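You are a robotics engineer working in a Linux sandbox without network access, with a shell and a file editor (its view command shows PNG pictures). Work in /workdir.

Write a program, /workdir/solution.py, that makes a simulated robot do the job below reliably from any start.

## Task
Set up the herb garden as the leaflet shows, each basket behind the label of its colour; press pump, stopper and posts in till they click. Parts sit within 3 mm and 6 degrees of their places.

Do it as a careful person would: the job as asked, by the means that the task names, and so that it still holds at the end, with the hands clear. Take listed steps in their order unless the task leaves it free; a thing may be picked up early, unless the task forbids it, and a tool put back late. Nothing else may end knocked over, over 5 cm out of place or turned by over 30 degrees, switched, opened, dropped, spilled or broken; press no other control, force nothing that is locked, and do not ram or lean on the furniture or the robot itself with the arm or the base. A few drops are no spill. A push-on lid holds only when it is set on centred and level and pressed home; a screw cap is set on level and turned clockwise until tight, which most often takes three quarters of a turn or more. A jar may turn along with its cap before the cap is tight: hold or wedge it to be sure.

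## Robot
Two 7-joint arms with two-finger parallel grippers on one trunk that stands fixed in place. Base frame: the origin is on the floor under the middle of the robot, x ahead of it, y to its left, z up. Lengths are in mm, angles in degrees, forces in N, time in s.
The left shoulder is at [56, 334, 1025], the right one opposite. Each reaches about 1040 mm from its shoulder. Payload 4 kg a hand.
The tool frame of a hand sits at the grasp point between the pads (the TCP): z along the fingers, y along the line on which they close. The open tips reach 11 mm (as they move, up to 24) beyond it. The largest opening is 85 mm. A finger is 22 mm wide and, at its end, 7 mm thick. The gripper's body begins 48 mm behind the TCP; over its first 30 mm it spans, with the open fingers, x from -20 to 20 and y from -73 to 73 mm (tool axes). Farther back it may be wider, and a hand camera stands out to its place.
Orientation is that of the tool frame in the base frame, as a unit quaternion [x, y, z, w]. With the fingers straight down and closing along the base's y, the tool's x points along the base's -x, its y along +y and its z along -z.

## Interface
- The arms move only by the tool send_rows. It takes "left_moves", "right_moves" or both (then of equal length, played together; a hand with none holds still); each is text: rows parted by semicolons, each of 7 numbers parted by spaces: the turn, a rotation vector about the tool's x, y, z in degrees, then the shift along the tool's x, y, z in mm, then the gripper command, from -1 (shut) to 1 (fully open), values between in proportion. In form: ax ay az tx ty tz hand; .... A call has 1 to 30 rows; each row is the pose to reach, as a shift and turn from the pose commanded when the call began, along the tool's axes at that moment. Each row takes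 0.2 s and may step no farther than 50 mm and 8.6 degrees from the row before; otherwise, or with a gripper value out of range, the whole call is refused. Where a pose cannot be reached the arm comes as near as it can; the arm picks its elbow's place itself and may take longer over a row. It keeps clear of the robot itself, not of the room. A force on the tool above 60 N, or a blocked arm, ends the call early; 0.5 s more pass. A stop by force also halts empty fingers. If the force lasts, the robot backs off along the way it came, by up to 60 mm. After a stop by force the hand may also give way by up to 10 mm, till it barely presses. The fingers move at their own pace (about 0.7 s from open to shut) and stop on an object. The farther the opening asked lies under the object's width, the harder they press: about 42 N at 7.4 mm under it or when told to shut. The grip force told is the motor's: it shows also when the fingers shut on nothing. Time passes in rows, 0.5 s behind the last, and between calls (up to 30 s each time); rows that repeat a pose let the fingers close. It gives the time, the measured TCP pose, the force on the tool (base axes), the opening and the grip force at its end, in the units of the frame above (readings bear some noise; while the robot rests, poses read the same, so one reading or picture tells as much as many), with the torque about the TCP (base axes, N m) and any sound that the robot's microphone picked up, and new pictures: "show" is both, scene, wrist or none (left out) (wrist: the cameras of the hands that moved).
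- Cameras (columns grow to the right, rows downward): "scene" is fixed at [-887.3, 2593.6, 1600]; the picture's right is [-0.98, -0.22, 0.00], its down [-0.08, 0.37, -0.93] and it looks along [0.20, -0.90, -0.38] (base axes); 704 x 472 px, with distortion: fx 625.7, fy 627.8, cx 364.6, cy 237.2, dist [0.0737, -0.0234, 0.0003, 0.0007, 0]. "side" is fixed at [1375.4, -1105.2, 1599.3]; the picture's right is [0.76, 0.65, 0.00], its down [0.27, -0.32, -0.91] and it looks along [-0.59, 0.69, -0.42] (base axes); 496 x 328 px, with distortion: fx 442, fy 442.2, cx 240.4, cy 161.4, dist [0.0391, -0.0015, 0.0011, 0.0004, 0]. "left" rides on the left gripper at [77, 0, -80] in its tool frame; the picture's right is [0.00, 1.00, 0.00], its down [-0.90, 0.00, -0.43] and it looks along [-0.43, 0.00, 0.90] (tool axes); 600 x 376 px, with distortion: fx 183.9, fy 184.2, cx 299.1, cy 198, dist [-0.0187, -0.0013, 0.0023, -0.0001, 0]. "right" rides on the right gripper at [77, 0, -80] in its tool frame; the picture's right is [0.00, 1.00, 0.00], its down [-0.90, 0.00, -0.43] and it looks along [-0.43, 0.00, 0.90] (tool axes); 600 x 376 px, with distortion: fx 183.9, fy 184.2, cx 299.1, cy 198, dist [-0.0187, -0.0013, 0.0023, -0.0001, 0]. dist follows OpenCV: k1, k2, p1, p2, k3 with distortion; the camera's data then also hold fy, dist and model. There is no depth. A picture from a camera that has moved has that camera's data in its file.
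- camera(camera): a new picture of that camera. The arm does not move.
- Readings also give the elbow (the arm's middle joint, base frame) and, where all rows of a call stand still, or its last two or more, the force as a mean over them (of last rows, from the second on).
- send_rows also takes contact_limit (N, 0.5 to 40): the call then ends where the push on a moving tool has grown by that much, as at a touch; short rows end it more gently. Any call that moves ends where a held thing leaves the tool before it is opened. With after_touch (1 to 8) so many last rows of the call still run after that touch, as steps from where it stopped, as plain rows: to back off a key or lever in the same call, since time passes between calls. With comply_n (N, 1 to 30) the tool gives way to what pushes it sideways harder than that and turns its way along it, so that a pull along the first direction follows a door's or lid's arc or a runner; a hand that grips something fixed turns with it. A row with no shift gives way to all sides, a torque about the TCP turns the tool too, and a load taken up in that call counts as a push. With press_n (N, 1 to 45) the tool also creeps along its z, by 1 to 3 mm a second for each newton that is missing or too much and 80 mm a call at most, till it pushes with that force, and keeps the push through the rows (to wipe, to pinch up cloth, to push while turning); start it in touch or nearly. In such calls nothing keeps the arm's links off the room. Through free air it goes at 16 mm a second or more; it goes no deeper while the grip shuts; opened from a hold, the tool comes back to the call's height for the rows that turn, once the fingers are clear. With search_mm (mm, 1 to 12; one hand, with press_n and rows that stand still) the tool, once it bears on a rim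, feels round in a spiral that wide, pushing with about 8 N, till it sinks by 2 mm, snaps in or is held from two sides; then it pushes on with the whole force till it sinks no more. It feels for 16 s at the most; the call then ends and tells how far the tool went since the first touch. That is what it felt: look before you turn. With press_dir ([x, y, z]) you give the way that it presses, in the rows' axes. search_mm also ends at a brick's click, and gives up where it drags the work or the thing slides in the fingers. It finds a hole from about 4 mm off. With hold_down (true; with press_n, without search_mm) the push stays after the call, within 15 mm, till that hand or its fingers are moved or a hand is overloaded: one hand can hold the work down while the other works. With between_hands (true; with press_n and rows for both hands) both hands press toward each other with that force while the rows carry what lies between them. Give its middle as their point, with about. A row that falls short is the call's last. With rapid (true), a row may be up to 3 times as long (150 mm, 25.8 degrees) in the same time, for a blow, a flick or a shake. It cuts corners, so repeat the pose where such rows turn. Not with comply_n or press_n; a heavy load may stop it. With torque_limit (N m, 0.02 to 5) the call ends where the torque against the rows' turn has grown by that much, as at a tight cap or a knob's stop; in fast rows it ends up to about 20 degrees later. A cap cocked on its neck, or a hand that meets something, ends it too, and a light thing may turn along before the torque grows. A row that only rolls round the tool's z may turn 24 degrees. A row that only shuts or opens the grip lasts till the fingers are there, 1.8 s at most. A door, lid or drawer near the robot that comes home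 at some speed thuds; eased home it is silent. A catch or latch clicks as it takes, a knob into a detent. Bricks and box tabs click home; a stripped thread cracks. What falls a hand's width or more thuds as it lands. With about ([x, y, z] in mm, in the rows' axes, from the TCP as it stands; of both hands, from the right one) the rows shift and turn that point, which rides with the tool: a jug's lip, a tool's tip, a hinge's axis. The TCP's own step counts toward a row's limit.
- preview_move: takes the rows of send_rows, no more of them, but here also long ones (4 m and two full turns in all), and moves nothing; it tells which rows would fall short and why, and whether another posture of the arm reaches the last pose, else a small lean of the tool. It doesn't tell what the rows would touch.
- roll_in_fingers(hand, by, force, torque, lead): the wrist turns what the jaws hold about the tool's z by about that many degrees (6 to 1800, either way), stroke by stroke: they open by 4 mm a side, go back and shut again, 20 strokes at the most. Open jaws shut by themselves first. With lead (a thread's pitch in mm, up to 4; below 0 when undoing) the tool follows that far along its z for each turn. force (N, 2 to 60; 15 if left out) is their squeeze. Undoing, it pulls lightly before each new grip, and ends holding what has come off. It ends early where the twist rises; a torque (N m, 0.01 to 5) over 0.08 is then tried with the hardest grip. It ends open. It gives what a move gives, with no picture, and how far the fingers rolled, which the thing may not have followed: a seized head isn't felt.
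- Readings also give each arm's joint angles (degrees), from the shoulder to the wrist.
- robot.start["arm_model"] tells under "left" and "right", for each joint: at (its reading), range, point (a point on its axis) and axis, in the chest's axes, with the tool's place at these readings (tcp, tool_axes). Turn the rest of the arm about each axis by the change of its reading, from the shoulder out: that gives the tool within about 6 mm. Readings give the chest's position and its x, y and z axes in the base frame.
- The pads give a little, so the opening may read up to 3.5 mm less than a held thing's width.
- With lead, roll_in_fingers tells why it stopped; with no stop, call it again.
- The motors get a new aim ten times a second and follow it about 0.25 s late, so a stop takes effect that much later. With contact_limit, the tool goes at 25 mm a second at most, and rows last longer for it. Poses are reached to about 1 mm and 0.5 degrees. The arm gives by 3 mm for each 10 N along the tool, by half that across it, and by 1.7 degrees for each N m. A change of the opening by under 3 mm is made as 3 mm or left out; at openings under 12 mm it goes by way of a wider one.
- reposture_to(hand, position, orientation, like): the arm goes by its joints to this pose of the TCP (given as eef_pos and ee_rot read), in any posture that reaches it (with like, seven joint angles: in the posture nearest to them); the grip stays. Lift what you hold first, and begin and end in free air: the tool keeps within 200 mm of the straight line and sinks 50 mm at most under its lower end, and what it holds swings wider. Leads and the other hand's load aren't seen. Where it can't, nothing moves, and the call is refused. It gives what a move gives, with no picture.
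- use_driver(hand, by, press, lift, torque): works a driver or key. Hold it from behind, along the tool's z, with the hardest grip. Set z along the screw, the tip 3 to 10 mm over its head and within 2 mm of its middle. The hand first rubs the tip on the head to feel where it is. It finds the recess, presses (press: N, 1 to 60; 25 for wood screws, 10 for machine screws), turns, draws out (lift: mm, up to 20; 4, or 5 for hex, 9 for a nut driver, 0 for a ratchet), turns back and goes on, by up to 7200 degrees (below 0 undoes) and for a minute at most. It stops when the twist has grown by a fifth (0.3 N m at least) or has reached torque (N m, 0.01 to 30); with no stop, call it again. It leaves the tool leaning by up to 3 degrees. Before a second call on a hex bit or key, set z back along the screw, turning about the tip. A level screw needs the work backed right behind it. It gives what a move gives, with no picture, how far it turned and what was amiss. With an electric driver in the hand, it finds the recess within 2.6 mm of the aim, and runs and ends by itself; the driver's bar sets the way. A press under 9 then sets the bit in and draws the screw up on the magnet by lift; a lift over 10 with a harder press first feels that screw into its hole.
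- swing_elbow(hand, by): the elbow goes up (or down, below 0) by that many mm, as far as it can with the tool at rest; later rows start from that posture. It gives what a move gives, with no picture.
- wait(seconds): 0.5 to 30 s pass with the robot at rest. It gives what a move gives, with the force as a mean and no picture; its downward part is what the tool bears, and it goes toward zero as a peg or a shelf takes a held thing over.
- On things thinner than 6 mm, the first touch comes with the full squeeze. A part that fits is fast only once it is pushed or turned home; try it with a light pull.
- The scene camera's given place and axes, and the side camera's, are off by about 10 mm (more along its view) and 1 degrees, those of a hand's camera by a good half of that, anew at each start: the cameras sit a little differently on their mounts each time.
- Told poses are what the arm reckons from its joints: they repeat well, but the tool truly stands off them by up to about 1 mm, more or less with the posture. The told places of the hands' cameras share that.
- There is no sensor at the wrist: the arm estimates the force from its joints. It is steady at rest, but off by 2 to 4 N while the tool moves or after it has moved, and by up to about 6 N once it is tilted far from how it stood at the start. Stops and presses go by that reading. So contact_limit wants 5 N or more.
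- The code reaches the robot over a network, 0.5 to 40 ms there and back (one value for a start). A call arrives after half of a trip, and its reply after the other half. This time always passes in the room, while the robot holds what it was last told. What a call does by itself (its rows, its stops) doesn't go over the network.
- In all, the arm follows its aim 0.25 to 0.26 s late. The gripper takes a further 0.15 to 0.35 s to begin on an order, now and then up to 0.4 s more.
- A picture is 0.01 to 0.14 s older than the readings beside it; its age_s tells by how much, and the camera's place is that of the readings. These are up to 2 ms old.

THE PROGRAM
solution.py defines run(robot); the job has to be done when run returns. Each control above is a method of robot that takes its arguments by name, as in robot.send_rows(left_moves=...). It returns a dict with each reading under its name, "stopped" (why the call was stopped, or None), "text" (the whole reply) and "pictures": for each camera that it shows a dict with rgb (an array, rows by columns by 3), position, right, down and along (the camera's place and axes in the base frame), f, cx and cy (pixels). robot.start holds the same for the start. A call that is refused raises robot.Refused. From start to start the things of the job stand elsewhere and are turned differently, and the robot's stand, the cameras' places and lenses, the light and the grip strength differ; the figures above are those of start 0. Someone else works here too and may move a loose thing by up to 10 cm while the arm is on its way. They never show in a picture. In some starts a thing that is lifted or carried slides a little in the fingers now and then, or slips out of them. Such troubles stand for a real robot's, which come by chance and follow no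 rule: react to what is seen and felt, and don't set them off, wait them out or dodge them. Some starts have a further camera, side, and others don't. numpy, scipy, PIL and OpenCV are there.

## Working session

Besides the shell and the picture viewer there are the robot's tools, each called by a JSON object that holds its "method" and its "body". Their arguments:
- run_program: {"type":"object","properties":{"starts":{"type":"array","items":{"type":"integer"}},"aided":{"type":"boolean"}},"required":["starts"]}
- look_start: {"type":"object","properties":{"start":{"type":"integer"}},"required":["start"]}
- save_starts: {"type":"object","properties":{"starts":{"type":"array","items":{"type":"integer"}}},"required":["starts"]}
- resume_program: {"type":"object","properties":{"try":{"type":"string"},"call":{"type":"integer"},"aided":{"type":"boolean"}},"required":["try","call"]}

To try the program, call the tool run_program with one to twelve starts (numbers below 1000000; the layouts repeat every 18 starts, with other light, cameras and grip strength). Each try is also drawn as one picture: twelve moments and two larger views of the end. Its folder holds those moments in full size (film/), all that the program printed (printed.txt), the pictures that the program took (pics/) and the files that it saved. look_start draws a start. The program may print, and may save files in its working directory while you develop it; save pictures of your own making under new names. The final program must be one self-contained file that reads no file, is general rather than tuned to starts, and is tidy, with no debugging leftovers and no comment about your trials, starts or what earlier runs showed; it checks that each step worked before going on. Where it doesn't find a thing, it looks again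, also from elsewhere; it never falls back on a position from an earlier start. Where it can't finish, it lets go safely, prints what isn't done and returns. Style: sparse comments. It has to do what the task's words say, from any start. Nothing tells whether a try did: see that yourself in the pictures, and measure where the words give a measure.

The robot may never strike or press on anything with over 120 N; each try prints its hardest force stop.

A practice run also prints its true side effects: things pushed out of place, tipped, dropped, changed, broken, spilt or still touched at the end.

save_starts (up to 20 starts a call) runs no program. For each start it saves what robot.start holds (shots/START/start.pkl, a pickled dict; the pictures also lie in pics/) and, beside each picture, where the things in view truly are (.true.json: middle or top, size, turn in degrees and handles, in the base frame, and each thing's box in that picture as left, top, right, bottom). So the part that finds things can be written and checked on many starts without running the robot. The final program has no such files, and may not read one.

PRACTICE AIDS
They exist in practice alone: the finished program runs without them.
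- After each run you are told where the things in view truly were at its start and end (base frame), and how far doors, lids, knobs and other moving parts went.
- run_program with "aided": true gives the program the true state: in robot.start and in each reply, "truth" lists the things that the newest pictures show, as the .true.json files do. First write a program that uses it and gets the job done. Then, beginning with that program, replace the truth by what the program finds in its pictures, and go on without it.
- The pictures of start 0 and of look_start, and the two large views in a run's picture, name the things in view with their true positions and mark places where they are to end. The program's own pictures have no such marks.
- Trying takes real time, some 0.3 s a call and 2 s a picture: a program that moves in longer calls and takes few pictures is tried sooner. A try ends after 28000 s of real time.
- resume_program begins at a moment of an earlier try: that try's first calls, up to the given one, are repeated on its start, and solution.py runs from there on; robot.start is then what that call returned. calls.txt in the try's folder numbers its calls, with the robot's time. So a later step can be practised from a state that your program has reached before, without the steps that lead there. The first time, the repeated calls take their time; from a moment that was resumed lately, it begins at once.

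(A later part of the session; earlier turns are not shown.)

View /workdir/runs/035_start53/film.png

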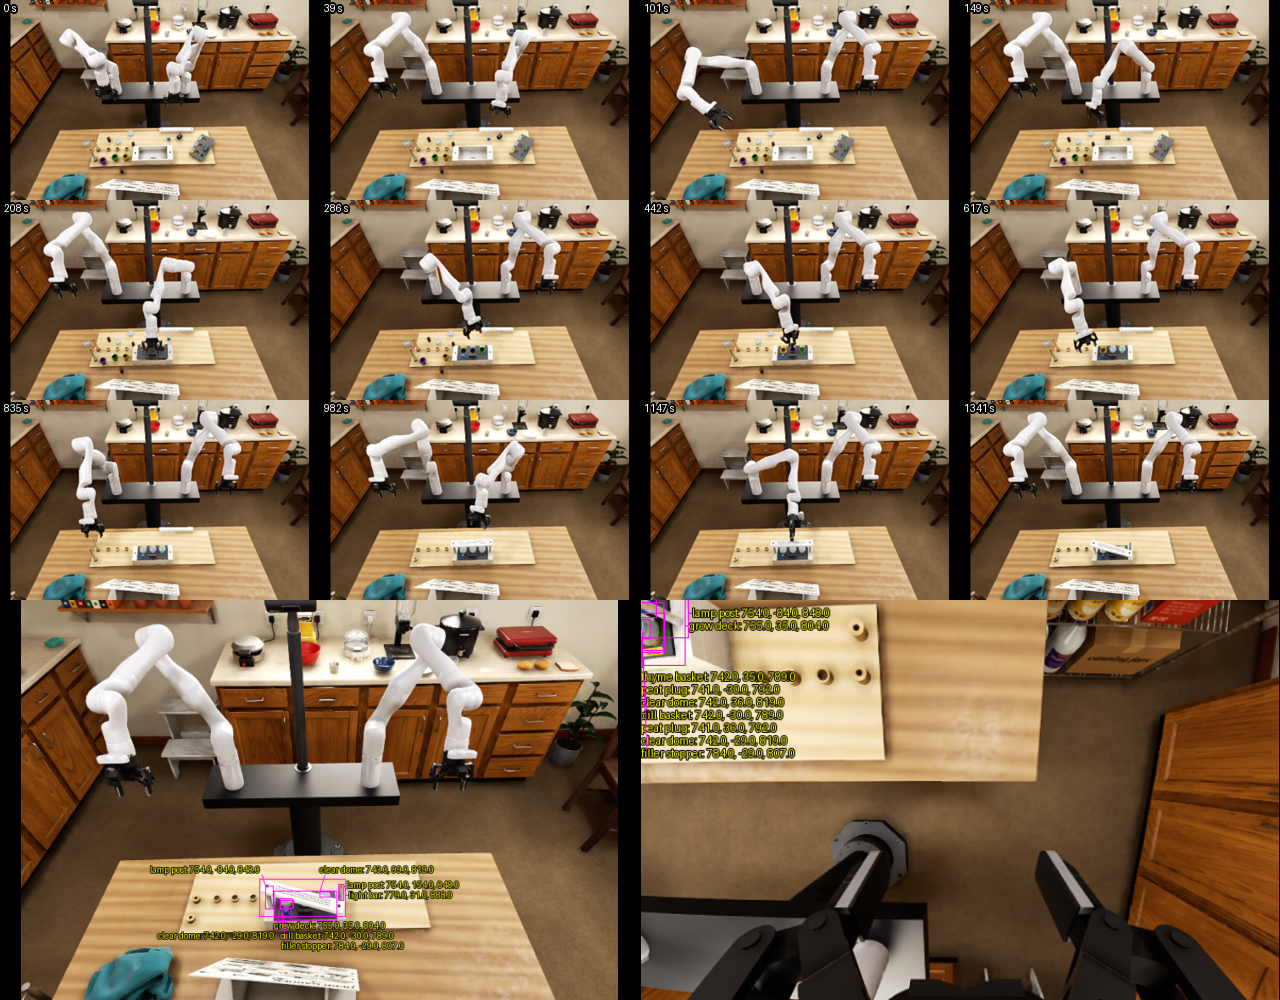

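```bash
cd /workdir && wc -l dev/src/* && cat dev/src/80_job.py
```

```text
  202 dev/src/10_geometry.py
   88 dev/src/20_parts.py
   56 dev/src/30_hand.py
  168 dev/src/40_view.py
   71 dev/src/45_calibrate.py
   94 dev/src/50_fit.py
  173 dev/src/55_find.py
  227 dev/src/60_plan.py
  179 dev/src/70_arm.py
  450 dev/src/80_job.py
 1708 total


# ---------------------------------------------------------------- the job

# The left camera's places for looking over the table, with the tool's yaw and tilt; mirrored for the right one.
SURVEY = [((520, 450, 1060), 0, 32), ((520, 270, 1060), 0, 32), ((520, 90, 1060), 0, 32), ((540, -60, 1060), 0, 32),
          ((700, 30, 1060), 30, 30), ((640, 200, 1060), -20, 5), ((720, 330, 1060), -50, 25), ((600, 420, 1040), -70, 45)]
# Further places, on the other hand's side, for when that hand's camera is washed out.
FAR_SURVEY = [((560, -170, 1060), -45, 35), ((480, -290, 1060), -55, 45), ((640, -190, 1020), -45, 50)]
BOARD_FROM_TANK = pose(-84 * X)
# Soft parts are gripped only till the fingers feel this force.
SOFT = {"plug": 1.0, "dome": 2.5}
# Heights over its seat from which a part is looked at, and at which it begins to enter.
HOVER = {"pump": 72, "deck": 28, "stopper": 25, "basket": 50, "plug": 50, "dome": 28, "post": 32, "bar": 32}
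ENTRY = {"pump": 5, "deck": 7, "stopper": 6, "basket": 36, "plug": 36, "dome": 10, "post": 18, "bar": 17}
# Shifts by which a part that stands on a rim is tried again, in three rounds with a new look before each.
NUDGES = [[(0, 0), (-1.2, 0), (1.2, 0), (0, 1.2), (0, -1.2)], [(0, 0), (-1.2, 1.2), (1.2, -1.2), (1.2, 1.2), (-1.2, -1.2)],
          [(0, 0), (-2.3, 0), (2.3, 0), (0, 2.3), (0, -2.3)]]
# How far the arm's spring is bent, step by step, to press a part in; likewise in three rounds.
PRESSES = [(8, 12, *range(15, 36, 2), *more) for more in ((38,), (38, 41, 44), (40, 44, 48, 52))]
FOUND, ATTEMPTS = 0.33, 14

Step = collections.namedtuple("Step", "kind colour base seat")


class Job:
    def __init__(self, robot):
        self.robot = robot
        self.arms = {hand: Arm(robot, hand) for hand in HANDS}
        self.tank, self.board, self.deck = Part("tank"), Part("board"), Part("deck")
        self.baskets = [Part("basket", colour) for colour in BASKET_COLOURS]
        self.parts = [self.tank, self.board, self.deck, Part("bar"), *self.baskets, Part("pump"), Part("stopper")]
        self.parts += [Part(kind) for kind in 3 * ["plug"] + 3 * ["dome"] + 2 * ["post"]]
        self.held = self.grasp = None
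        self.surveys, self.shunned, self.cleared, self.labels = 0, [], [], BASKET_COLOURS

    def others(self, *but):
        return [part for part in self.parts if part.T is not None and part is not self.held and part not in but]

    def steps(self):
        """The steps that are still to be done, in their order."""
        tank, deck = self.tank, self.deck
        steps = [Step("pump", None, tank, pose((*CRADLE, 6))), Step("deck", None, tank, pose(58 * Z)),
                 Step("stopper", None, deck, pose((*FILLER_SEAT, 5)))]
        steps += [Step("basket", colour, deck, pose((*at, -25))) for colour, at in zip(self.labels, BASKET_SEATS)]
        steps += [Step(kind, None, basket, pose(z * Z)) for kind, z in (("plug", 4), ("dome", 39)) for basket in self.baskets]
        steps += [Step("post", None, tank, pose((*at, 47))) for at in POST_SEATS] + [Step("bar", None, tank, pose(168 * Z))]
        return [step for step in steps if not any(
            part.placed and part.kind == step.kind and part.base is step.base and norm(part.on_base[:3, 3] - step.seat[:3, 3]) < 8
            for part in self.parts)]

    def read_labels(self, views):
        """Notes the colours of the deck's labels, from left to right."""
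        votes = np.zeros((3, 3))
        for view, (i, (_, y)) in itertools.product(views, enumerate(BASKET_SEATS)):
            P = to_world(self.deck.T, vec(*itertools.product((-47, -44, -41), y + np.arange(-18, 19, 3), [11])))
            pixels = view.project(P[view.sees(P, self.others(self.deck))])
            votes[i] += [sample(view.likeness(colour), pixels).sum() for colour in BASKET_COLOURS]
        order = max(itertools.permutations(range(3)), key=lambda order: votes[range(3), order].sum())
        self.labels = [BASKET_COLOURS[k] for k in order]

    # ---- moving

    def points(self, arm):
        """The hand and what it holds, as points in the tool's frame."""
        points = [hand_points(round(opening)) for opening in (arm.opening, max(arm.aim, arm.opening))]
        if self.held:
            points[1] = np.pad(to_local(self.grasp, self.held.shape.skin), ((0, 0), (0, 1)))
        return np.vstack(points)

    def stops(self, arm, start, end):
        stops = way(arm.name, start, end, self.points(arm), self.others())
        if stops is None:
            raise OutOfReach("there is no clear way")
        return stops[1:]

    def travel(self, arm, end, then=()):
        """Goes to end in a posture that also reaches the poses that are to follow."""
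        for elbow in (35, 0, -40, 70, None):
            stops = self.stops(arm, arm.command, end)
            if arm.able([*stops, *then]):
                return arm.follow(stops, 30 if self.held else 42)
            if elbow is not None:
                aloft = vec(540, np.clip(arm.pose[1, 3], *sorted(arm.side * vec(150, 400))), 1080)
                arm.follow(self.stops(arm, arm.command, pose(aloft, arm.command[:3, :3])))
                with contextlib.suppress(self.robot.Refused):
                    arm.unwind(pose(aloft, end[:3, :3]), elbow)
        raise OutOfReach(f"the {arm.name} arm cannot get there")

    def park(self, *arms):
        for arm in arms:
            if norm(arm.pose[:3, 3] - arm.rest[:3, 3]) > 20:
                self.travel(arm, arm.rest)

    def use(self, hand):
        self.park(*(arm for arm in self.arms.values() if arm.name != hand))
        return self.arms[hand]

    # ---- looking

    def look(self, arm, tools):
        views, arm.aim = [], FULL_OPENING
        for T in tools:
            with contextlib.suppress(OutOfReach):
                self.travel(arm, T)
                views.append(arm.view())
        if not views:
            raise OutOfReach("the camera cannot get there")
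        return views

    def seeing(self, hand):
        """That arm or, if its camera is of no use, the other."""
        return self.use(min(HANDS, key=lambda name: (self.arms[name].blind, name != hand)))

    def look_at(self, hand, part):
        arm = self.seeing(hand)
        tools = vantages(arm.name, part, self.others(part), 2)
        return self.look(arm, sorted(tools, key=lambda T: norm(T[:3, 3] - arm.pose[:3, 3])))

    def settle(self, part, T):
        """Notes a part's pose, and that of all that sits on it."""
        part.T = T
        if part is self.tank:
            self.board.T = shifted(T, (TABLE_Z - T[2, 3]) * Z) @ BOARD_FROM_TANK
        for child in self.parts:
            if child.placed and child.base is part:
                self.settle(child, T @ child.on_base)

    def seat(self, part, base, T):
        part.placed, part.base, part.on_base = True, base, inverse(base.T) @ T
        self.settle(part, T)

    def sockets(self, part):
        """The poses in which a holder or a free seat would keep the part."""
        poses = [step.base.T @ step.seat for step in self.steps() if step.kind == part.kind and step.base.T is not None]
        return poses + [self.board.T @ pose((*at, 12)) for at in HOLDERS if part.kind == "post" and self.board.T is not None]

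    def sweep(self, arm, places):
        """Pictures from these places, which lie somewhat elsewhere each time."""
        shift = vec(30, 35, 0) * (0, 1, -1)[self.surveys % 3] + 15 * Z * bool(self.surveys)
        turns = [(eye, orientation(yaw * arm.side, tilt)) for eye, yaw, tilt in places]
        return self.look(arm, [pose((eye + shift) * (1, arm.side, 1) - R @ CAMERA_MOUNT[:3, 3], R) for eye, R in turns])

    def survey(self):
        """Looks over the whole table and finds what is not where it was."""
        views = []
        if not self.surveys:
            for arm in self.arms.values():
                arm.face_away()
                arm.follow([arm.rest])
                arm.unwind(arm.rest, 35)
        for arm in self.arms.values():
            own = [] if arm.blind else self.sweep(self.use(arm.name), SURVEY)
            if own and not self.surveys:
                arm.calibrate(own)
            views += own * (not arm.blind)
        for arm in self.arms.values():
            if arm.blind:
                views += self.sweep(self.seeing(arm.name), FAR_SURVEY)
        self.surveys += 1
        self.take_stock(views)

    def take_stock(self, views):
        lost = []
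        for part in self.parts:
            if part.T is None:
                lost.append(part)
            elif part is not self.board:
                fit = refine(part, views, self.others(part), freedom((3, 3, 3), (3, 3, 3)))
                if fit.count > 150 and fit.score < (0.6 * FOUND if part.placed else 1.2 * FOUND):
                    lost.append(part)
                elif not part.placed:
                    self.settle(part, levelled(fit, views, self.others(part)).T)
                    part.views = views
        volume = Volume(views, *WORK_SPACE) if lost else None
        for i, part in enumerate(lost):
            if part is not self.board:
                known = self.others(*(other for other in lost[i:] if other is not self.board or part is self.tank))
                fit = find(part, volume, known, min(2 + self.surveys, 6), self.sockets(part) + [part.T] * (part.T is not None))
                if not fit or fit.score < FOUND or merit(fit, known) < 1.8:
                    part.T = part.T if part.placed else None
                elif not part.placed or misplacement(part, fit.T) > 5:
                    part.placed, part.views = False, views
                    self.settle(part, fit.T)
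        if self.tank.T is None:
            raise Setback("the tank is not to be seen")

    def inspect(self, hand, part):
        """Fits a loose part to two close pictures."""
        views, others = self.look_at(hand, part), self.others(part)
        fit = refine(part, views, others, freedom((4, 4, 3), (6, 6, 6)), (5, 2.5, 1.3, 0.7))
        if part.kind in ("plug", "dome", "pump"):
            older = sorted(part.views, key=lambda view: norm(view.eye - part.centre))[:4] * int(norm(fit.centre - part.centre) < 4)
            guesses = [fit.T] + [T for T in self.sockets(part) if norm(part.at(T).centre - fit.centre) < 30]
            best = find(part, Volume(views + older, fit.centre - 50, fit.centre + 50), others, 1, guesses)
            fit = refine(best, views, others, freedom((3, 3, 3), (0.5, 0.5, 3)), (1.3, 0.7))
        if fit.score < FOUND:
            raise Setback(f"the {part.name} is not where it was")
        part.T, part.views = levelled(fit, views, others).T, views

    def refit(self, base, views, hiding=()):
        """Fits the tank, and what lies between it and this base, to close pictures."""
        if base is not self.tank:
            self.refit(base.base, views, hiding)
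        others = [*self.others(base), *hiding]
        doubt = freedom((3, 3, 1.5), Z) if base is self.tank else freedom((1, 1, 0.5), 0.5 * Z)
        searches = [(1, 0.7), (2, 1, 0.7), (4, 2, 1, 0.7)][:3 if base is self.tank else 1]
        fits = [refine(base, views, others, doubt, widths) for widths in searches]
        fit = max(fits, key=lambda fit: fit.score - 0.02 * max(norm(fit.centre - base.centre) - 3, 0))
        if fit.score > 0.25:
            self.settle(base, fit.T)
        elif fit.count > 60 and base is self.tank:
            raise Setback("the tank is not where it was")

    def in_hand(self, view):
        """The held part as the picture shows it: where it was gripped or, if that fits far better, slid down."""
        part = self.held.at(view.tool @ inverse(self.grasp))
        y = view.tool[:3, 1]
        across = unit(np.cross(y, part.centre - view.eye))
        axes = np.column_stack([across, y, np.cross(across, y)])
        firm = refine(part, [view], [], freedom((0.7, 0.3, 0.1), (0.3, 0.6, 0.3), axes), (1.3, 0.7))
        slid = max((refine(part.at(shifted(part.T, -drop * Z)), [view], [], freedom((1.5, 0.3, 1), (0.5, 3, 0.5), axes), (2, 1.3, 0.7))
                    for drop in (2, 5, 8)), key=lambda fit: fit.score)
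        if slid.score > max(firm.score + 0.14, 0.52):
            return slid
        return firm if firm.score > 0.25 else part

    # ---- handling

    def pick(self, arm, part, leg):
        grasp, others = inverse(part.T) @ leg.pick, self.others(part)
        openings = np.round(leg.width) + vec(LEAST_PLAY, 14, 20)
        rooms = [gaps(leg.pick[None], hand_points(opening), others, np.inf).min() for opening in openings]
        arm.aim = max(opening for opening, room in zip(openings, rooms) if room >= min(rooms[0] - 0.3, 3))
        target = self.stance(arm, part, leg.target, grasp, leg.width)
        above = shifted(leg.pick, 45 * Z)
        self.travel(arm, above, [leg.pick, above, shifted(target, 35 * Z), target])
        fit = refine(part, [arm.view()], others, freedom((1, 1, 0.3), (0.3, 0.3, 1)))
        if fit.count > 15 and fit.score < 0.17:
            raise Setback(f"the {part.name} has gone")
        tool = (fit.T if fit.score > FOUND else part.T) @ grasp
        arm.reach(shifted(tool, 35 * Z))
        if arm.feel_down(tool) > 3:
            raise Setback(f"the fingers met something on their way to the {part.name}")
        if part.kind in SOFT:
            arm.pinch(leg.width, SOFT[part.kind])
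        else:
            arm.grip(leg.width - (4.5 if part.kind == "basket" else 10))
        if arm.empty or abs(arm.opening - leg.width) > 4.5:
            raise Setback(f"the fingers missed the {part.name}")
        self.held, self.grasp, part.views = part, grasp @ pose(to_local(tool, arm.pose[:3, 3]) * (1, 0, 1)), []

    def stance(self, arm, part, T, grasp, width):
        """The best tool pose for having the part at T in this grasp."""
        costs, tools = stances(part.kind, T, grasp[None], vec(width), self.others(part), [arm.name], slack=2.5)
        if np.isinf(costs[0, 0]):
            raise Setback(f"the {part.name} cannot be set down as it is held")
        return tools[0, 0]

    def aim_over(self, arm, leg, step):
        """Brings the held part over its place and returns the tool pose that sets it there."""
        part, lift = self.held, (HOVER[self.held.kind] if leg.last else 25) * Z

        def tool():
            T = step.base.T @ shifted(step.seat, DROP.get(part.kind, 0) * Z) if leg.last else leg.target
            return self.stance(arm, part, T, self.grasp, leg.width)

        T = tool()
        self.travel(arm, shifted(T, lift), [T])
        for _ in range(3):
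            view = arm.view()
            seen = self.in_hand(view)
            if arm.empty and (part.kind not in SOFT or seen.score < FOUND and not arm.blind):
                raise Slipped("it has left the fingers")
            self.grasp = inverse(seen.T) @ view.tool
            if leg.last:
                self.refit(step.base, [view], [seen])
            before, T = T, self.nearest(tool(), T)
            if norm(T[:3, 3] - before[:3, 3]) < 3.5 and angle(T[:3, 2], before[:3, 2]) < 3:
                break
            arm.reach(shifted(T, lift))
        return T

    def nearest(self, T, to):
        """Of the tool poses that put the held part where T does, the one most like another."""
        spins = np.arange(-180, 180, 1.0 if self.held.kind in ROUND else 360 / len(symmetries(self.held.kind)))
        tools = [T @ inverse(self.grasp) @ pose(R=turn(spin * Z)) @ self.grasp for spin in [0, *spins[len(spins) == 1:]]]
        return max(tools, key=lambda tool: np.trace(tool[:3, :3].T @ to[:3, :3]))

    def lower(self, arm, T, entry, nudges):
        """Lowers the held part to T; where it stands on a rim, tries a little to each side. True once it is in."""
        beyond = 1.5 if self.held.kind in SOFT else 4
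        for nudge in nudges:
            aim = shifted(T, (*nudge, 0))
            arm.reach(shifted(aim, (entry + 8) * Z))
            if arm.feel_down(shifted(aim, -beyond * Z)) - beyond < 0.6 * entry or arm.clicked:
                return True
            arm.ease()
        return False

    def release(self, arm):
        arm.ease()
        part, self.held = self.held, None
        part.T = arm.pose @ inverse(self.grasp)
        arm.grip(arm.opening + LEAST_PLAY + 1)
        arm.follow([shifted(arm.command, 45 * Z)], 15)

    def set_down(self, arm, leg):
        self.lower(arm, self.aim_over(arm, leg, None), 8, [(0, 0)])
        self.release(arm)

    def put(self, arm, leg, step):
        part, arm.clicked = self.held, False
        try:
            for nudges, depths in zip(NUDGES, PRESSES):
                T = self.aim_over(arm, leg, step)
                if self.lower(arm, T, ENTRY[part.kind], nudges) and (part.kind not in CLICKING or arm.press(depths)):
                    return self.release(arm)
                arm.follow([shifted(T, (ENTRY[part.kind] + 10) * Z)], 10)
            raise Setback(f"the {part.name} does not go in")
        finally:
            if arm.clicked and part.kind in CLICKING:
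                self.seat(part, step.base, step.base.T @ step.seat)

    def confirm(self, hand, part, step):
        """Looks whether the part sits in its place, and notes where it is."""
        part.T = step.base.T @ step.seat
        views = self.look_at(hand, part)
        self.refit(step.base, views)
        goal = step.base.T @ step.seat
        fit = refine(part.at(goal), views, self.others(part), freedom((2, 2, 1.5), (2.5, 2.5, 2.5)))
        off = fit.centre - part.at(goal).centre
        if fit.score > (0.6 if part.kind == "dome" else 0.28) and norm(off) < 2.7 and misplacement(fit, goal) < 5:
            spin = rotvec_of(fit.T[:3, :3] @ goal[:3, :3].T)[2] * (part.kind not in ROUND)
            self.seat(part, step.base, moved(part.at(goal), vec(*off[:2], 0, 0, 0, spin)))
            if part is self.deck:
                self.read_labels(views)
        elif fit.score > FOUND:
            part.T = fit.T
        else:
            raise Setback(f"the {part.name} is not in its place")

    def plan(self, part, goal, direct=False, hand=None):
        handicaps = [8 * self.arms[name].blind + 4 * (hand not in (name, None)) for name in HANDS]
        return route(part, goal, self.others(part), self.shunned, direct, handicaps)

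    def take(self, part, goal, hand):
        """Looks closely at a part and picks it up; returns the arm and the leg that it is to make."""
        self.inspect(hand, part)
        leg = self.plan(part, goal, hand=hand)
        if not leg:
            raise Setback(f"the {part.name} cannot be taken")
        arm = self.use(leg.hand)
        self.shunned.append((leg.hand, leg.pick))
        self.pick(arm, part, leg)
        self.shunned.clear()
        return arm, leg

    def make_room(self, parts, goal):
        """Moves away the nearest loose thing to these parts or to their goal that has not been moved yet."""
        P = np.vstack([to_world(T, parts[0].shape.skin) for T in (goal, *(part.T for part in parts))])
        loose = [other for other in self.others(self.tank, self.board, *parts, *self.cleared) if not other.placed]
        for other in sorted(loose, key=lambda other: other.distance(P).min()):
            leg = other.distance(P).min() < 70 and self.plan(other, None)
            if leg:
                self.cleared.append(other)
                return self.set_down(*self.take(other, None, leg.hand))
        self.cleared.clear()
        raise Setback(f"no {parts[0].name} can be reached")

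    def advance(self, step):
        """Moves one part once for this step."""
        goal = step.base.T @ step.seat
        loose = [part for part in self.others() if (part.kind, part.colour) == step[:2] and not part.placed]
        if not loose:
            raise Setback(f"no {step.kind} is to be seen")
        for part in loose:
            if misplacement(part, goal) < 5 and part.kind not in CLICKING:
                self.confirm(HANDS[int(goal[1, 3] < 0)], part, step)
                if part.placed:
                    return
        for direct in (True, False):
            plans = [(leg, part) for part in loose if (leg := self.plan(part, goal, direct))]
            if plans:
                break
        else:
            return self.make_room(loose, goal)
        leg, part = min(plans, key=lambda plan: plan[0].cost)
        arm, leg = self.take(part, goal, leg.hand)
        if not leg.last:
            return self.set_down(arm, leg)
        self.put(arm, leg, step)
        if part.kind not in CLICKING:
            self.confirm(arm.name, part, step)

    def set_aside(self, arm):
        """Sets the held part down on the board; failing that, on whatever is under it."""
        part, width = self.held, arm.opening
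        part.T = arm.pose @ inverse(self.grasp)
        places = resting_places(part, self.others())
        costs = [stances(part.kind, T, self.grasp[None], vec(width), self.others(), [arm.name], slack=2.5)[0][0, 0] for T in places]
        with contextlib.suppress(Setback, self.robot.Refused):
            if np.isfinite(costs).any():
                return self.set_down(arm, Leg(0, arm.name, width, None, places[np.argmin(costs)], False))
        arm.feel_down(shifted(arm.command, -min(arm.command[2, 3] - BOARD_Z, 145) * Z))

    def recover(self, slipped):
        """Lets go of what is held and lifts the hands clear."""
        for arm in self.arms.values():
            with contextlib.suppress(Setback, self.robot.Refused):
                arm.ease()
                if self.held and not (slipped or self.held.placed) and arm.aim < FULL_OPENING:
                    self.set_aside(arm)
            with contextlib.suppress(Setback, self.robot.Refused):
                if arm.aim < FULL_OPENING:
                    arm.grip(arm.opening + LEAST_PLAY)
                if arm.pose[2, 3] < 900:
                    arm.follow([shifted(arm.command, 60 * Z)], 15)
        if self.held and not self.held.placed:
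            self.held.T = None
        self.held = None

    def work(self):
        """Does the steps in order, till a last look shows them all done or one has failed too often."""
        tries, known = collections.Counter(), False
        while max(tries.values(), default=0) < ATTEMPTS:
            steps = self.steps()
            tries[len(steps)] += 1
            try:
                if known and steps:
                    self.advance(steps[0])
                else:
                    self.survey()
                    known = self.surveys % 3 == 0 or all(part.T is not None for part in self.parts)
                    if not self.steps():
                        break
            except (Setback, self.robot.Refused) as trouble:
                print(f"{steps[0].kind if steps else 'last look'}: {trouble}")
                self.recover(isinstance(trouble, Slipped))
                known = False


def run(robot):
    job = Job(robot)
    job.work()
    for arm in job.arms.values():
        with contextlib.suppress(Setback, robot.Refused):
            job.park(arm)
    left = [" ".join(filter(None, (step.colour, step.kind))) for step in job.steps()]
    print("Not done: " + ", ".join(left) if left else "The herb garden is set up.")
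```

```bash
cd /workdir && cat dev/src/10_geometry.py dev/src/20_parts.py dev/src/30_hand.py
```

```text
"""Sets up the herb garden: pump, deck, stopper, baskets, plugs, domes, posts, light bar.

Units are mm, degrees and N. Poses are 4x4 matrices. A part's own frame has its origin
in the middle of its foot and, in the finished garden, the axes of the tank.
"""
import collections
import contextlib
import functools
import itertools
import re

import cv2
import numpy as np
from scipy import ndimage
from scipy.optimize import least_squares
from scipy.spatial.transform import Rotation

X, Y, Z = np.eye(3)
HANDS = ("left", "right")


# ---------------------------------------------------------------- geometry

def vec(*values):
    return np.array(values, float)


def norm(v):
    return np.sqrt((v * v).sum(-1))


def unit(v):
    return v / np.maximum(norm(v), 1e-9)[..., None]


def turn(rotvec):
    return Rotation.from_rotvec(rotvec, degrees=True).as_matrix()


def rotvec_of(R):
    return Rotation.from_matrix(R).as_rotvec(degrees=True)


def angle(a, b):
    return np.degrees(np.arccos(np.clip((unit(a) * unit(b)).sum(-1), -1, 1)))


def swing(a, b):
    """The shortest rotation that takes direction a to direction b."""
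    axis = np.cross(a, b)
    return turn((unit(axis) if norm(axis) > 1e-9 else Y) * angle(a, b))


def pose(p=(0, 0, 0), R=np.eye(3)):
    T = np.eye(4)
    T[:3, :3], T[:3, 3] = R, p
    return T


def inverse(T):
    return pose(-T[:3, 3] @ T[:3, :3], T[:3, :3].T)


def shifted(T, by):
    return pose(T[:3, 3] + by, T[:3, :3])


def to_world(T, P):
    return P @ T[:3, :3].T + T[:3, 3]


def to_local(T, P):
    return (P - T[:3, 3]) @ T[:3, :3]


def spread(a, b, step):
    n = max(int(round(abs(b - a) / step)), 1)
    return a + (b - a) * (np.arange(n) + 0.5) / n


def slab(origin, way, low, high):
    way = np.where(np.abs(way) < 1e-9, 1e-9, way)
    a, b = (low - origin) / way, (high - origin) / way
    return np.minimum(a, b), np.maximum(a, b)


class Box:
    def __init__(self, half_x, half_y, z0, z1, at=(0, 0), colour=None):
        self.centre = vec(*at, (z0 + z1) / 2)
        self.half = vec(half_x, half_y, (z1 - z0) / 2)
        self.colour = colour

    def distance(self, P):
        q = np.abs(P - self.centre) - self.half
        return norm(np.maximum(q, 0)) + np.minimum(q.max(-1), 0)

    def span(self, eye, way, grow):
        """Where the rays eye + t * way enter and leave."""
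        a, b = slab(eye - self.centre, way, -self.half - grow, self.half + grow)
        return a.max(-1), b.min(-1)

    def hull(self):
        return self.centre + self.half * vec(*itertools.product((-1, 1), repeat=3))

    def edges(self, eye, step):
        points, tangents = [], []
        for i, a, b in itertools.product(range(3), (-1, 1), (-1, 1)):
            if self.half[i] > 2.5:
                along = spread(1.5 - self.half[i], self.half[i] - 1.5, step)
                start = self.centre + np.roll([0, a, b], i) * self.half
                points.append(start + np.outer(along, np.eye(3)[i]))
                tangents.append(np.tile(np.eye(3)[i], (len(along), 1)))
        return np.vstack(points), np.vstack(tangents)


class Cone:
    def __init__(self, r0, r1, z0, z1, at=(0, 0), colour=None):
        self.r0, self.r1, self.z0, self.z1 = r0, r1, z0, z1
        self.at = vec(*at, 0)
        self.slope = (r1 - r0) / (z1 - z0)
        self.colour = colour

    def radius(self, z):
        return self.r0 + self.slope * (z - self.z0)

    def distance(self, P):
        z = P[..., 2]
        r = np.hypot(P[..., 0] - self.at[0], P[..., 1] - self.at[1])
        a = r - self.radius(np.clip(z, self.z0, self.z1))
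        b = np.maximum(self.z0 - z, z - self.z1)
        return np.hypot(np.maximum(a, 0), np.maximum(b, 0)) + np.minimum(np.maximum(a, b), 0)

    def span(self, eye, way, grow):
        o = eye - self.at
        t0, t1 = slab(o[..., 2], way[..., 2], self.z0 - grow, self.z1 + grow)
        r, dr = self.radius(o[..., 2]) + grow, self.slope * way[..., 2]
        a = way[..., 0] ** 2 + way[..., 1] ** 2 - dr ** 2
        a = np.where(np.abs(a) < 1e-9, 1e-9, a)
        b = way[..., 0] * o[..., 0] + way[..., 1] * o[..., 1] - r * dr
        root = b * b - a * (o[..., 0] ** 2 + o[..., 1] ** 2 - r * r)
        width = np.sqrt(np.maximum(root, 0)) / np.abs(a)
        near, far = -b / a - width, -b / a + width
        enter = np.where(a > 0, near, np.where(dr > 0, far, -np.inf))
        leave = np.where(a > 0, far, np.where(dr > 0, np.inf, near))
        return np.maximum(t0, enter), np.minimum(t1, leave)

    def ring(self, z, turns):
        out = np.stack([np.cos(turns), np.sin(turns), 0 * turns], -1)
        return self.at + self.radius(z) * out + z * Z, np.cross(Z, out)

    def hull(self):
        turns = np.radians(np.arange(0, 360, 30))
        return np.vstack([self.ring(z, turns)[0] for z in (self.z0, self.z1)])

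    def edges(self, eye, step):
        lines = [self.ring(z, spread(0, 2 * np.pi, min(step / self.radius(z), 0.5)))
                 for z in (self.z0, self.z1)]
        e = eye - self.at
        ratio = self.radius(e[2]) / max(np.hypot(e[0], e[1]), 1e-6)
        if abs(ratio) < 1:
            z = spread(self.z0, self.z1, step)
            for side in (-1, 1):
                t = np.arctan2(e[1], e[0]) + side * np.arccos(ratio)
                out = vec(np.cos(t), np.sin(t), 0)
                lines.append((self.at + np.outer(self.radius(z), out) + np.outer(z, Z),
                              np.tile(unit(Z + self.slope * out), (len(z), 1))))
        return np.vstack([p for p, _ in lines]), np.vstack([t for _, t in lines])


class Shape:
    """Solids less holes. Marks only show in pictures; walls stand in for the solids in collisions."""

    def __init__(self, solids, holes=(), marks=(), walls=None, rounding=0):
        self.solids, self.holes, self.marks = list(solids), list(holes), list(marks)
        self.walls, self.rounding = walls or self.solids, rounding
        self.hull = np.vstack([s.hull() for s in self.solids])
        self.centre = (self.hull.min(0) + self.hull.max(0)) / 2
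        self.size = np.ptp(self.hull, axis=0)
        self.radius = norm(self.hull - self.centre).max()

    def skin(self):
        """Points on the solids' edges and sides."""
        eyes = self.centre + 1000 * vec(X, Y)
        return np.vstack([self.hull] + [s.edges(eye, 7)[0] for s in self.solids for eye in eyes[:1 + isinstance(s, Cone)]])

    def distance(self, P):
        return np.min([s.distance(P) for s in self.walls], axis=0)

    def carved_distance(self, P):
        return np.max([np.min([s.distance(P) for s in self.solids], axis=0)] + [-h.distance(P) for h in self.holes], axis=0)

    def hits(self, eye, way, grow=0.0):
        """For each ray eye + t * way, the t and the index of the first solid that it meets."""
        gaps = [h.span(eye, way, 0.05 + abs(grow)) for h in self.holes]
        first = []
        for solid in self.solids:
            t0, t1 = solid.span(eye, way, grow)
            for a, b in gaps + gaps[:1]:
                t0 = np.where((a <= t0) & (t0 < b), b, t0)
            first.append(np.where((t0 < t1) & (t1 > 0), t0, np.inf))
        return np.min(first, axis=0), np.argmin(first, axis=0)


# ---------------------------------------------------------------- the kit

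TABLE_Z, BOARD_Z = 720.0, 732.0
POST_SEATS = [(0, 119), (0, -119)]
BASKET_SEATS = [(-14, 64), (-14, 0), (-14, -64)]
FILLER_SEAT = (30, -64)
CRADLE = (23.5, 0)
RINGS = [(15, -195), (15, -260), (15, -325)]
HOLDERS = [(15, -398), (90, -398)]
BASKET_COLOURS = ("green", "purple", "yellow")

RIBS = ([Box(1.5, 16, 6, 11, (CRADLE[0] + x, 0), "black") for x in (-15.3, 15.3)]
        + [Box(11, 1.5, 6, 11, (CRADLE[0], y), "black") for y in (-22.3, 22.3)])
SHAPES = {
    "tank": Shape(
        [Box(55, 136, 0, 65, colour="white")],
        [Box(47.6, 99.3, 6, 65)] + [Cone(5.6, 5.6, 46, 65, at) for at in POST_SEATS],
        RIBS,
        [Box(3.7, 136, 0, 65, (x, 0)) for x in (-51.3, 51.3)]
        + [Box(55, 18.4, 0, 65, (0, y)) for y in (-117.7, 117.7)] + [Box(55, 136, 0, 6), Box(26, 30, 6, 11, CRADLE)]),
    "pump": Shape([Box(12.7, 20, 0, 26, colour="black"), Cone(3.8, 3.8, 26, 36, colour="blue")], rounding=3),
    "deck": Shape(
        [Box(53, 104, 7, 11, colour="grey"), Box(46.6, 98.3, 0, 7, colour="grey"),
         Box(5, 25, 11, 29, (30, 0), "grey")],
        [Box(43.6, 95.3, 0, 7), Cone(10.2, 10.2, 7, 11, FILLER_SEAT)]
        + [Cone(16.5, 16.5, 7, 11, at) for at in BASKET_SEATS],
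        [Box(6, 21, 11, 11.1, (-44, y)) for _, y in BASKET_SEATS]),
    "stopper": Shape([Cone(9.5, 9.5, 0, 6, colour="blue"), Cone(14, 14, 6, 9, colour="blue"),
                      Cone(7, 7, 9, 22.5, colour="blue")]),
    "basket": Shape([Cone(12, 15.3, 0, 36), Cone(22.5, 22.5, 36, 39), Cone(18.4, 18.4, 39, 48.6)],
                    [Cone(10, 14.8, 4, 48.6)]),
    "plug": Shape([Cone(8.4, 12, 0, 46.6, colour="brown")], rounding=2.2),
    "dome": Shape([Cone(22.3, 22.3, 0, 21, colour="clear"), Cone(22.3, 19.5, 21, 26, colour="clear"),
                   Cone(19.5, 11, 26, 30, colour="clear")], [Cone(20, 20, 0, 20)]),
    "post": Shape([Cone(4.7, 4.7, 0, 18, colour="black"), Cone(7.5, 7.5, 18, 121, colour="metal"),
                   Cone(4.2, 4.2, 121, 132, colour="gold"), Cone(4.2, 2, 132, 138, colour="gold")]),
    "bar": Shape([Box(22, 135, 0, 16, colour="white")], [Cone(5.3, 5.3, 0, 16, at) for at in POST_SEATS],
                 [Box(1, 90, 16, 16.1, (x, 0)) for x in (-8, 0, 8)]),
    "board": Shape([Box(140, 430, 0, 12)] + [Cone(13.5, 13.5, 12, 23, at) for at in RINGS]
                   + [Cone(13, 13, 12, 30, at) for at in HOLDERS],
                   [Cone(10, 10, 12, 23, at) for at in RINGS] + [Cone(6, 6, 12, 30, at) for at in HOLDERS]),
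}
ROUND = ("stopper", "basket", "plug", "dome", "post")
CLICKING = ("pump", "stopper", "post")


class Part:
    def __init__(self, kind, colour=None, T=None):
        self.kind, self.colour, self.T = kind, colour, T
        self.shape = SHAPES[kind]
        self.name = f"{colour} {kind}" if colour else kind
        self.placed, self.base, self.on_base, self.views, self.score = False, None, None, [], 0

    def at(self, T):
        return Part(self.kind, self.colour, T)

    @property
    def centre(self):
        return to_world(self.T, self.shape.centre)

    @property
    def colours(self):
        return [solid.colour or self.colour for solid in self.shape.solids]

    @property
    def key_colour(self):
        return "gold" if self.kind == "post" else self.colours[0]

    def distance(self, P):
        return self.shape.distance(to_local(self.T, P))

    def hides(self, eye, P, grow=1.5):
        eye = to_local(self.T, eye)
        return self.shape.hits(eye, to_local(self.T, P) - eye, grow)[0] < 1


def symmetries(kind):
    """The turns about its z that leave a part looking the same."""
    step = 15 if kind in ROUND else 180 if kind in ("pump", "bar") else 360
    return np.array([pose(R=turn(yaw * Z)) for yaw in range(0, 360, step)])


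def misplacement(part, T):
    """How far the part's ends lie from where they would be at pose T."""
    P = np.outer((0, 1), part.shape.size * Z) if part.kind in ROUND else part.shape.hull
    return min(norm(to_world(part.T, P) - to_world(T @ S, P)).max() for S in symmetries(part.kind)[:2])


# ---------------------------------------------------------------- the hand

FULL_OPENING = 85.0
PAD_POINTS = 96
CAMERA_MOUNT = pose((77, 0, -80), Rotation.from_euler("xyz", (-25.5, 0, 90), degrees=True).as_matrix())


def tip_reach(opening):
    """How far the finger tips stand beyond the TCP."""
    return np.sqrt(57.5 ** 2 - (opening / 2 - 5.7) ** 2) - 33.5


def finger_links(opening):
    """The links of both fingers as (frame in the tool's, box)."""
    g, tip = opening / 2, tip_reach(opening)
    lean = np.radians(-7 + 46 * (1 - opening / FULL_OPENING))
    knuckle = (30.6 + 31.7 * np.cos(lean), -83.8 + 31.7 * np.sin(lean))
    heel = (g + 26.5, tip - 48.5)
    bars = [((g + 3.75, tip - 37), (g + 3.75, tip), 11, 3.75),
            ((g + 10, tip - 45), (g + 8.5, tip - 5), 6.6, 3),
            ((g + 7.5, tip - 44.3), heel, 8, 6.5),
            (heel, knuckle, 11.5, 6.5),
            ((g + 7.5, tip - 41), (13.2, -78), 17, 6),
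            ((10, -48.5), (10, -90), 12, 11)]
    links = []
    for side in (1, -1):
        for a, b, half_x, half_y in bars:
            a, b = vec(0, side * a[0], a[1]), vec(0, side * b[0], b[1])
            along = unit(b - a)
            links.append((pose(a, np.column_stack([X, np.cross(along, X), along])),
                          Box(half_x, half_y, 0, norm(b - a))))
    return links


@functools.cache
def hand_points(opening):
    """Points of the hand in the tool's frame, each with the room that it needs; the pads' points first."""
    rows = []
    for i, (frame, box) in sorted(enumerate(finger_links(opening)), key=lambda link: link[0] % 6):
        (half_x, half_y, half_z), pad = box.half, i % 6 == 0
        along = np.linspace(0, 2 * half_z, int(half_z / (3 if pad else 5)) + 2)
        P = vec(*itertools.product((-half_x, 0, half_x), (-half_y, half_y), along))
        rows += [(*p, 0.7 if i % 6 < 2 else 3.5) for p in to_world(frame, P)]
    rows += [(0, 0, z, 43 if z > -190 else 54) for z in range(-124, -330, -17)]
    rows += [(32 * np.cos(a), 32 * np.sin(a), -93, 11) for a in np.radians(range(0, 360, 30))]
    rows += [(-45, y, z, 15) for y in (-7, 7) for z in (-91, -102, -112)]
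    rows += [(x, y, z, 20) for x in (76, 91) for y in (-4, 4) for z in (-89, -103)] + [(55, 0, -112, 18)]
    rows += [(60, y, -162, 28) for y in (-27, 0, 27)]
    return vec(*rows)


def orientation(yaw, tilt):
    """Fingers down, then tilted toward the heading yaw, with the camera on that side."""
    return turn(yaw * Z) @ turn(-tilt * Y) @ np.diag((1.0, -1, -1))
```

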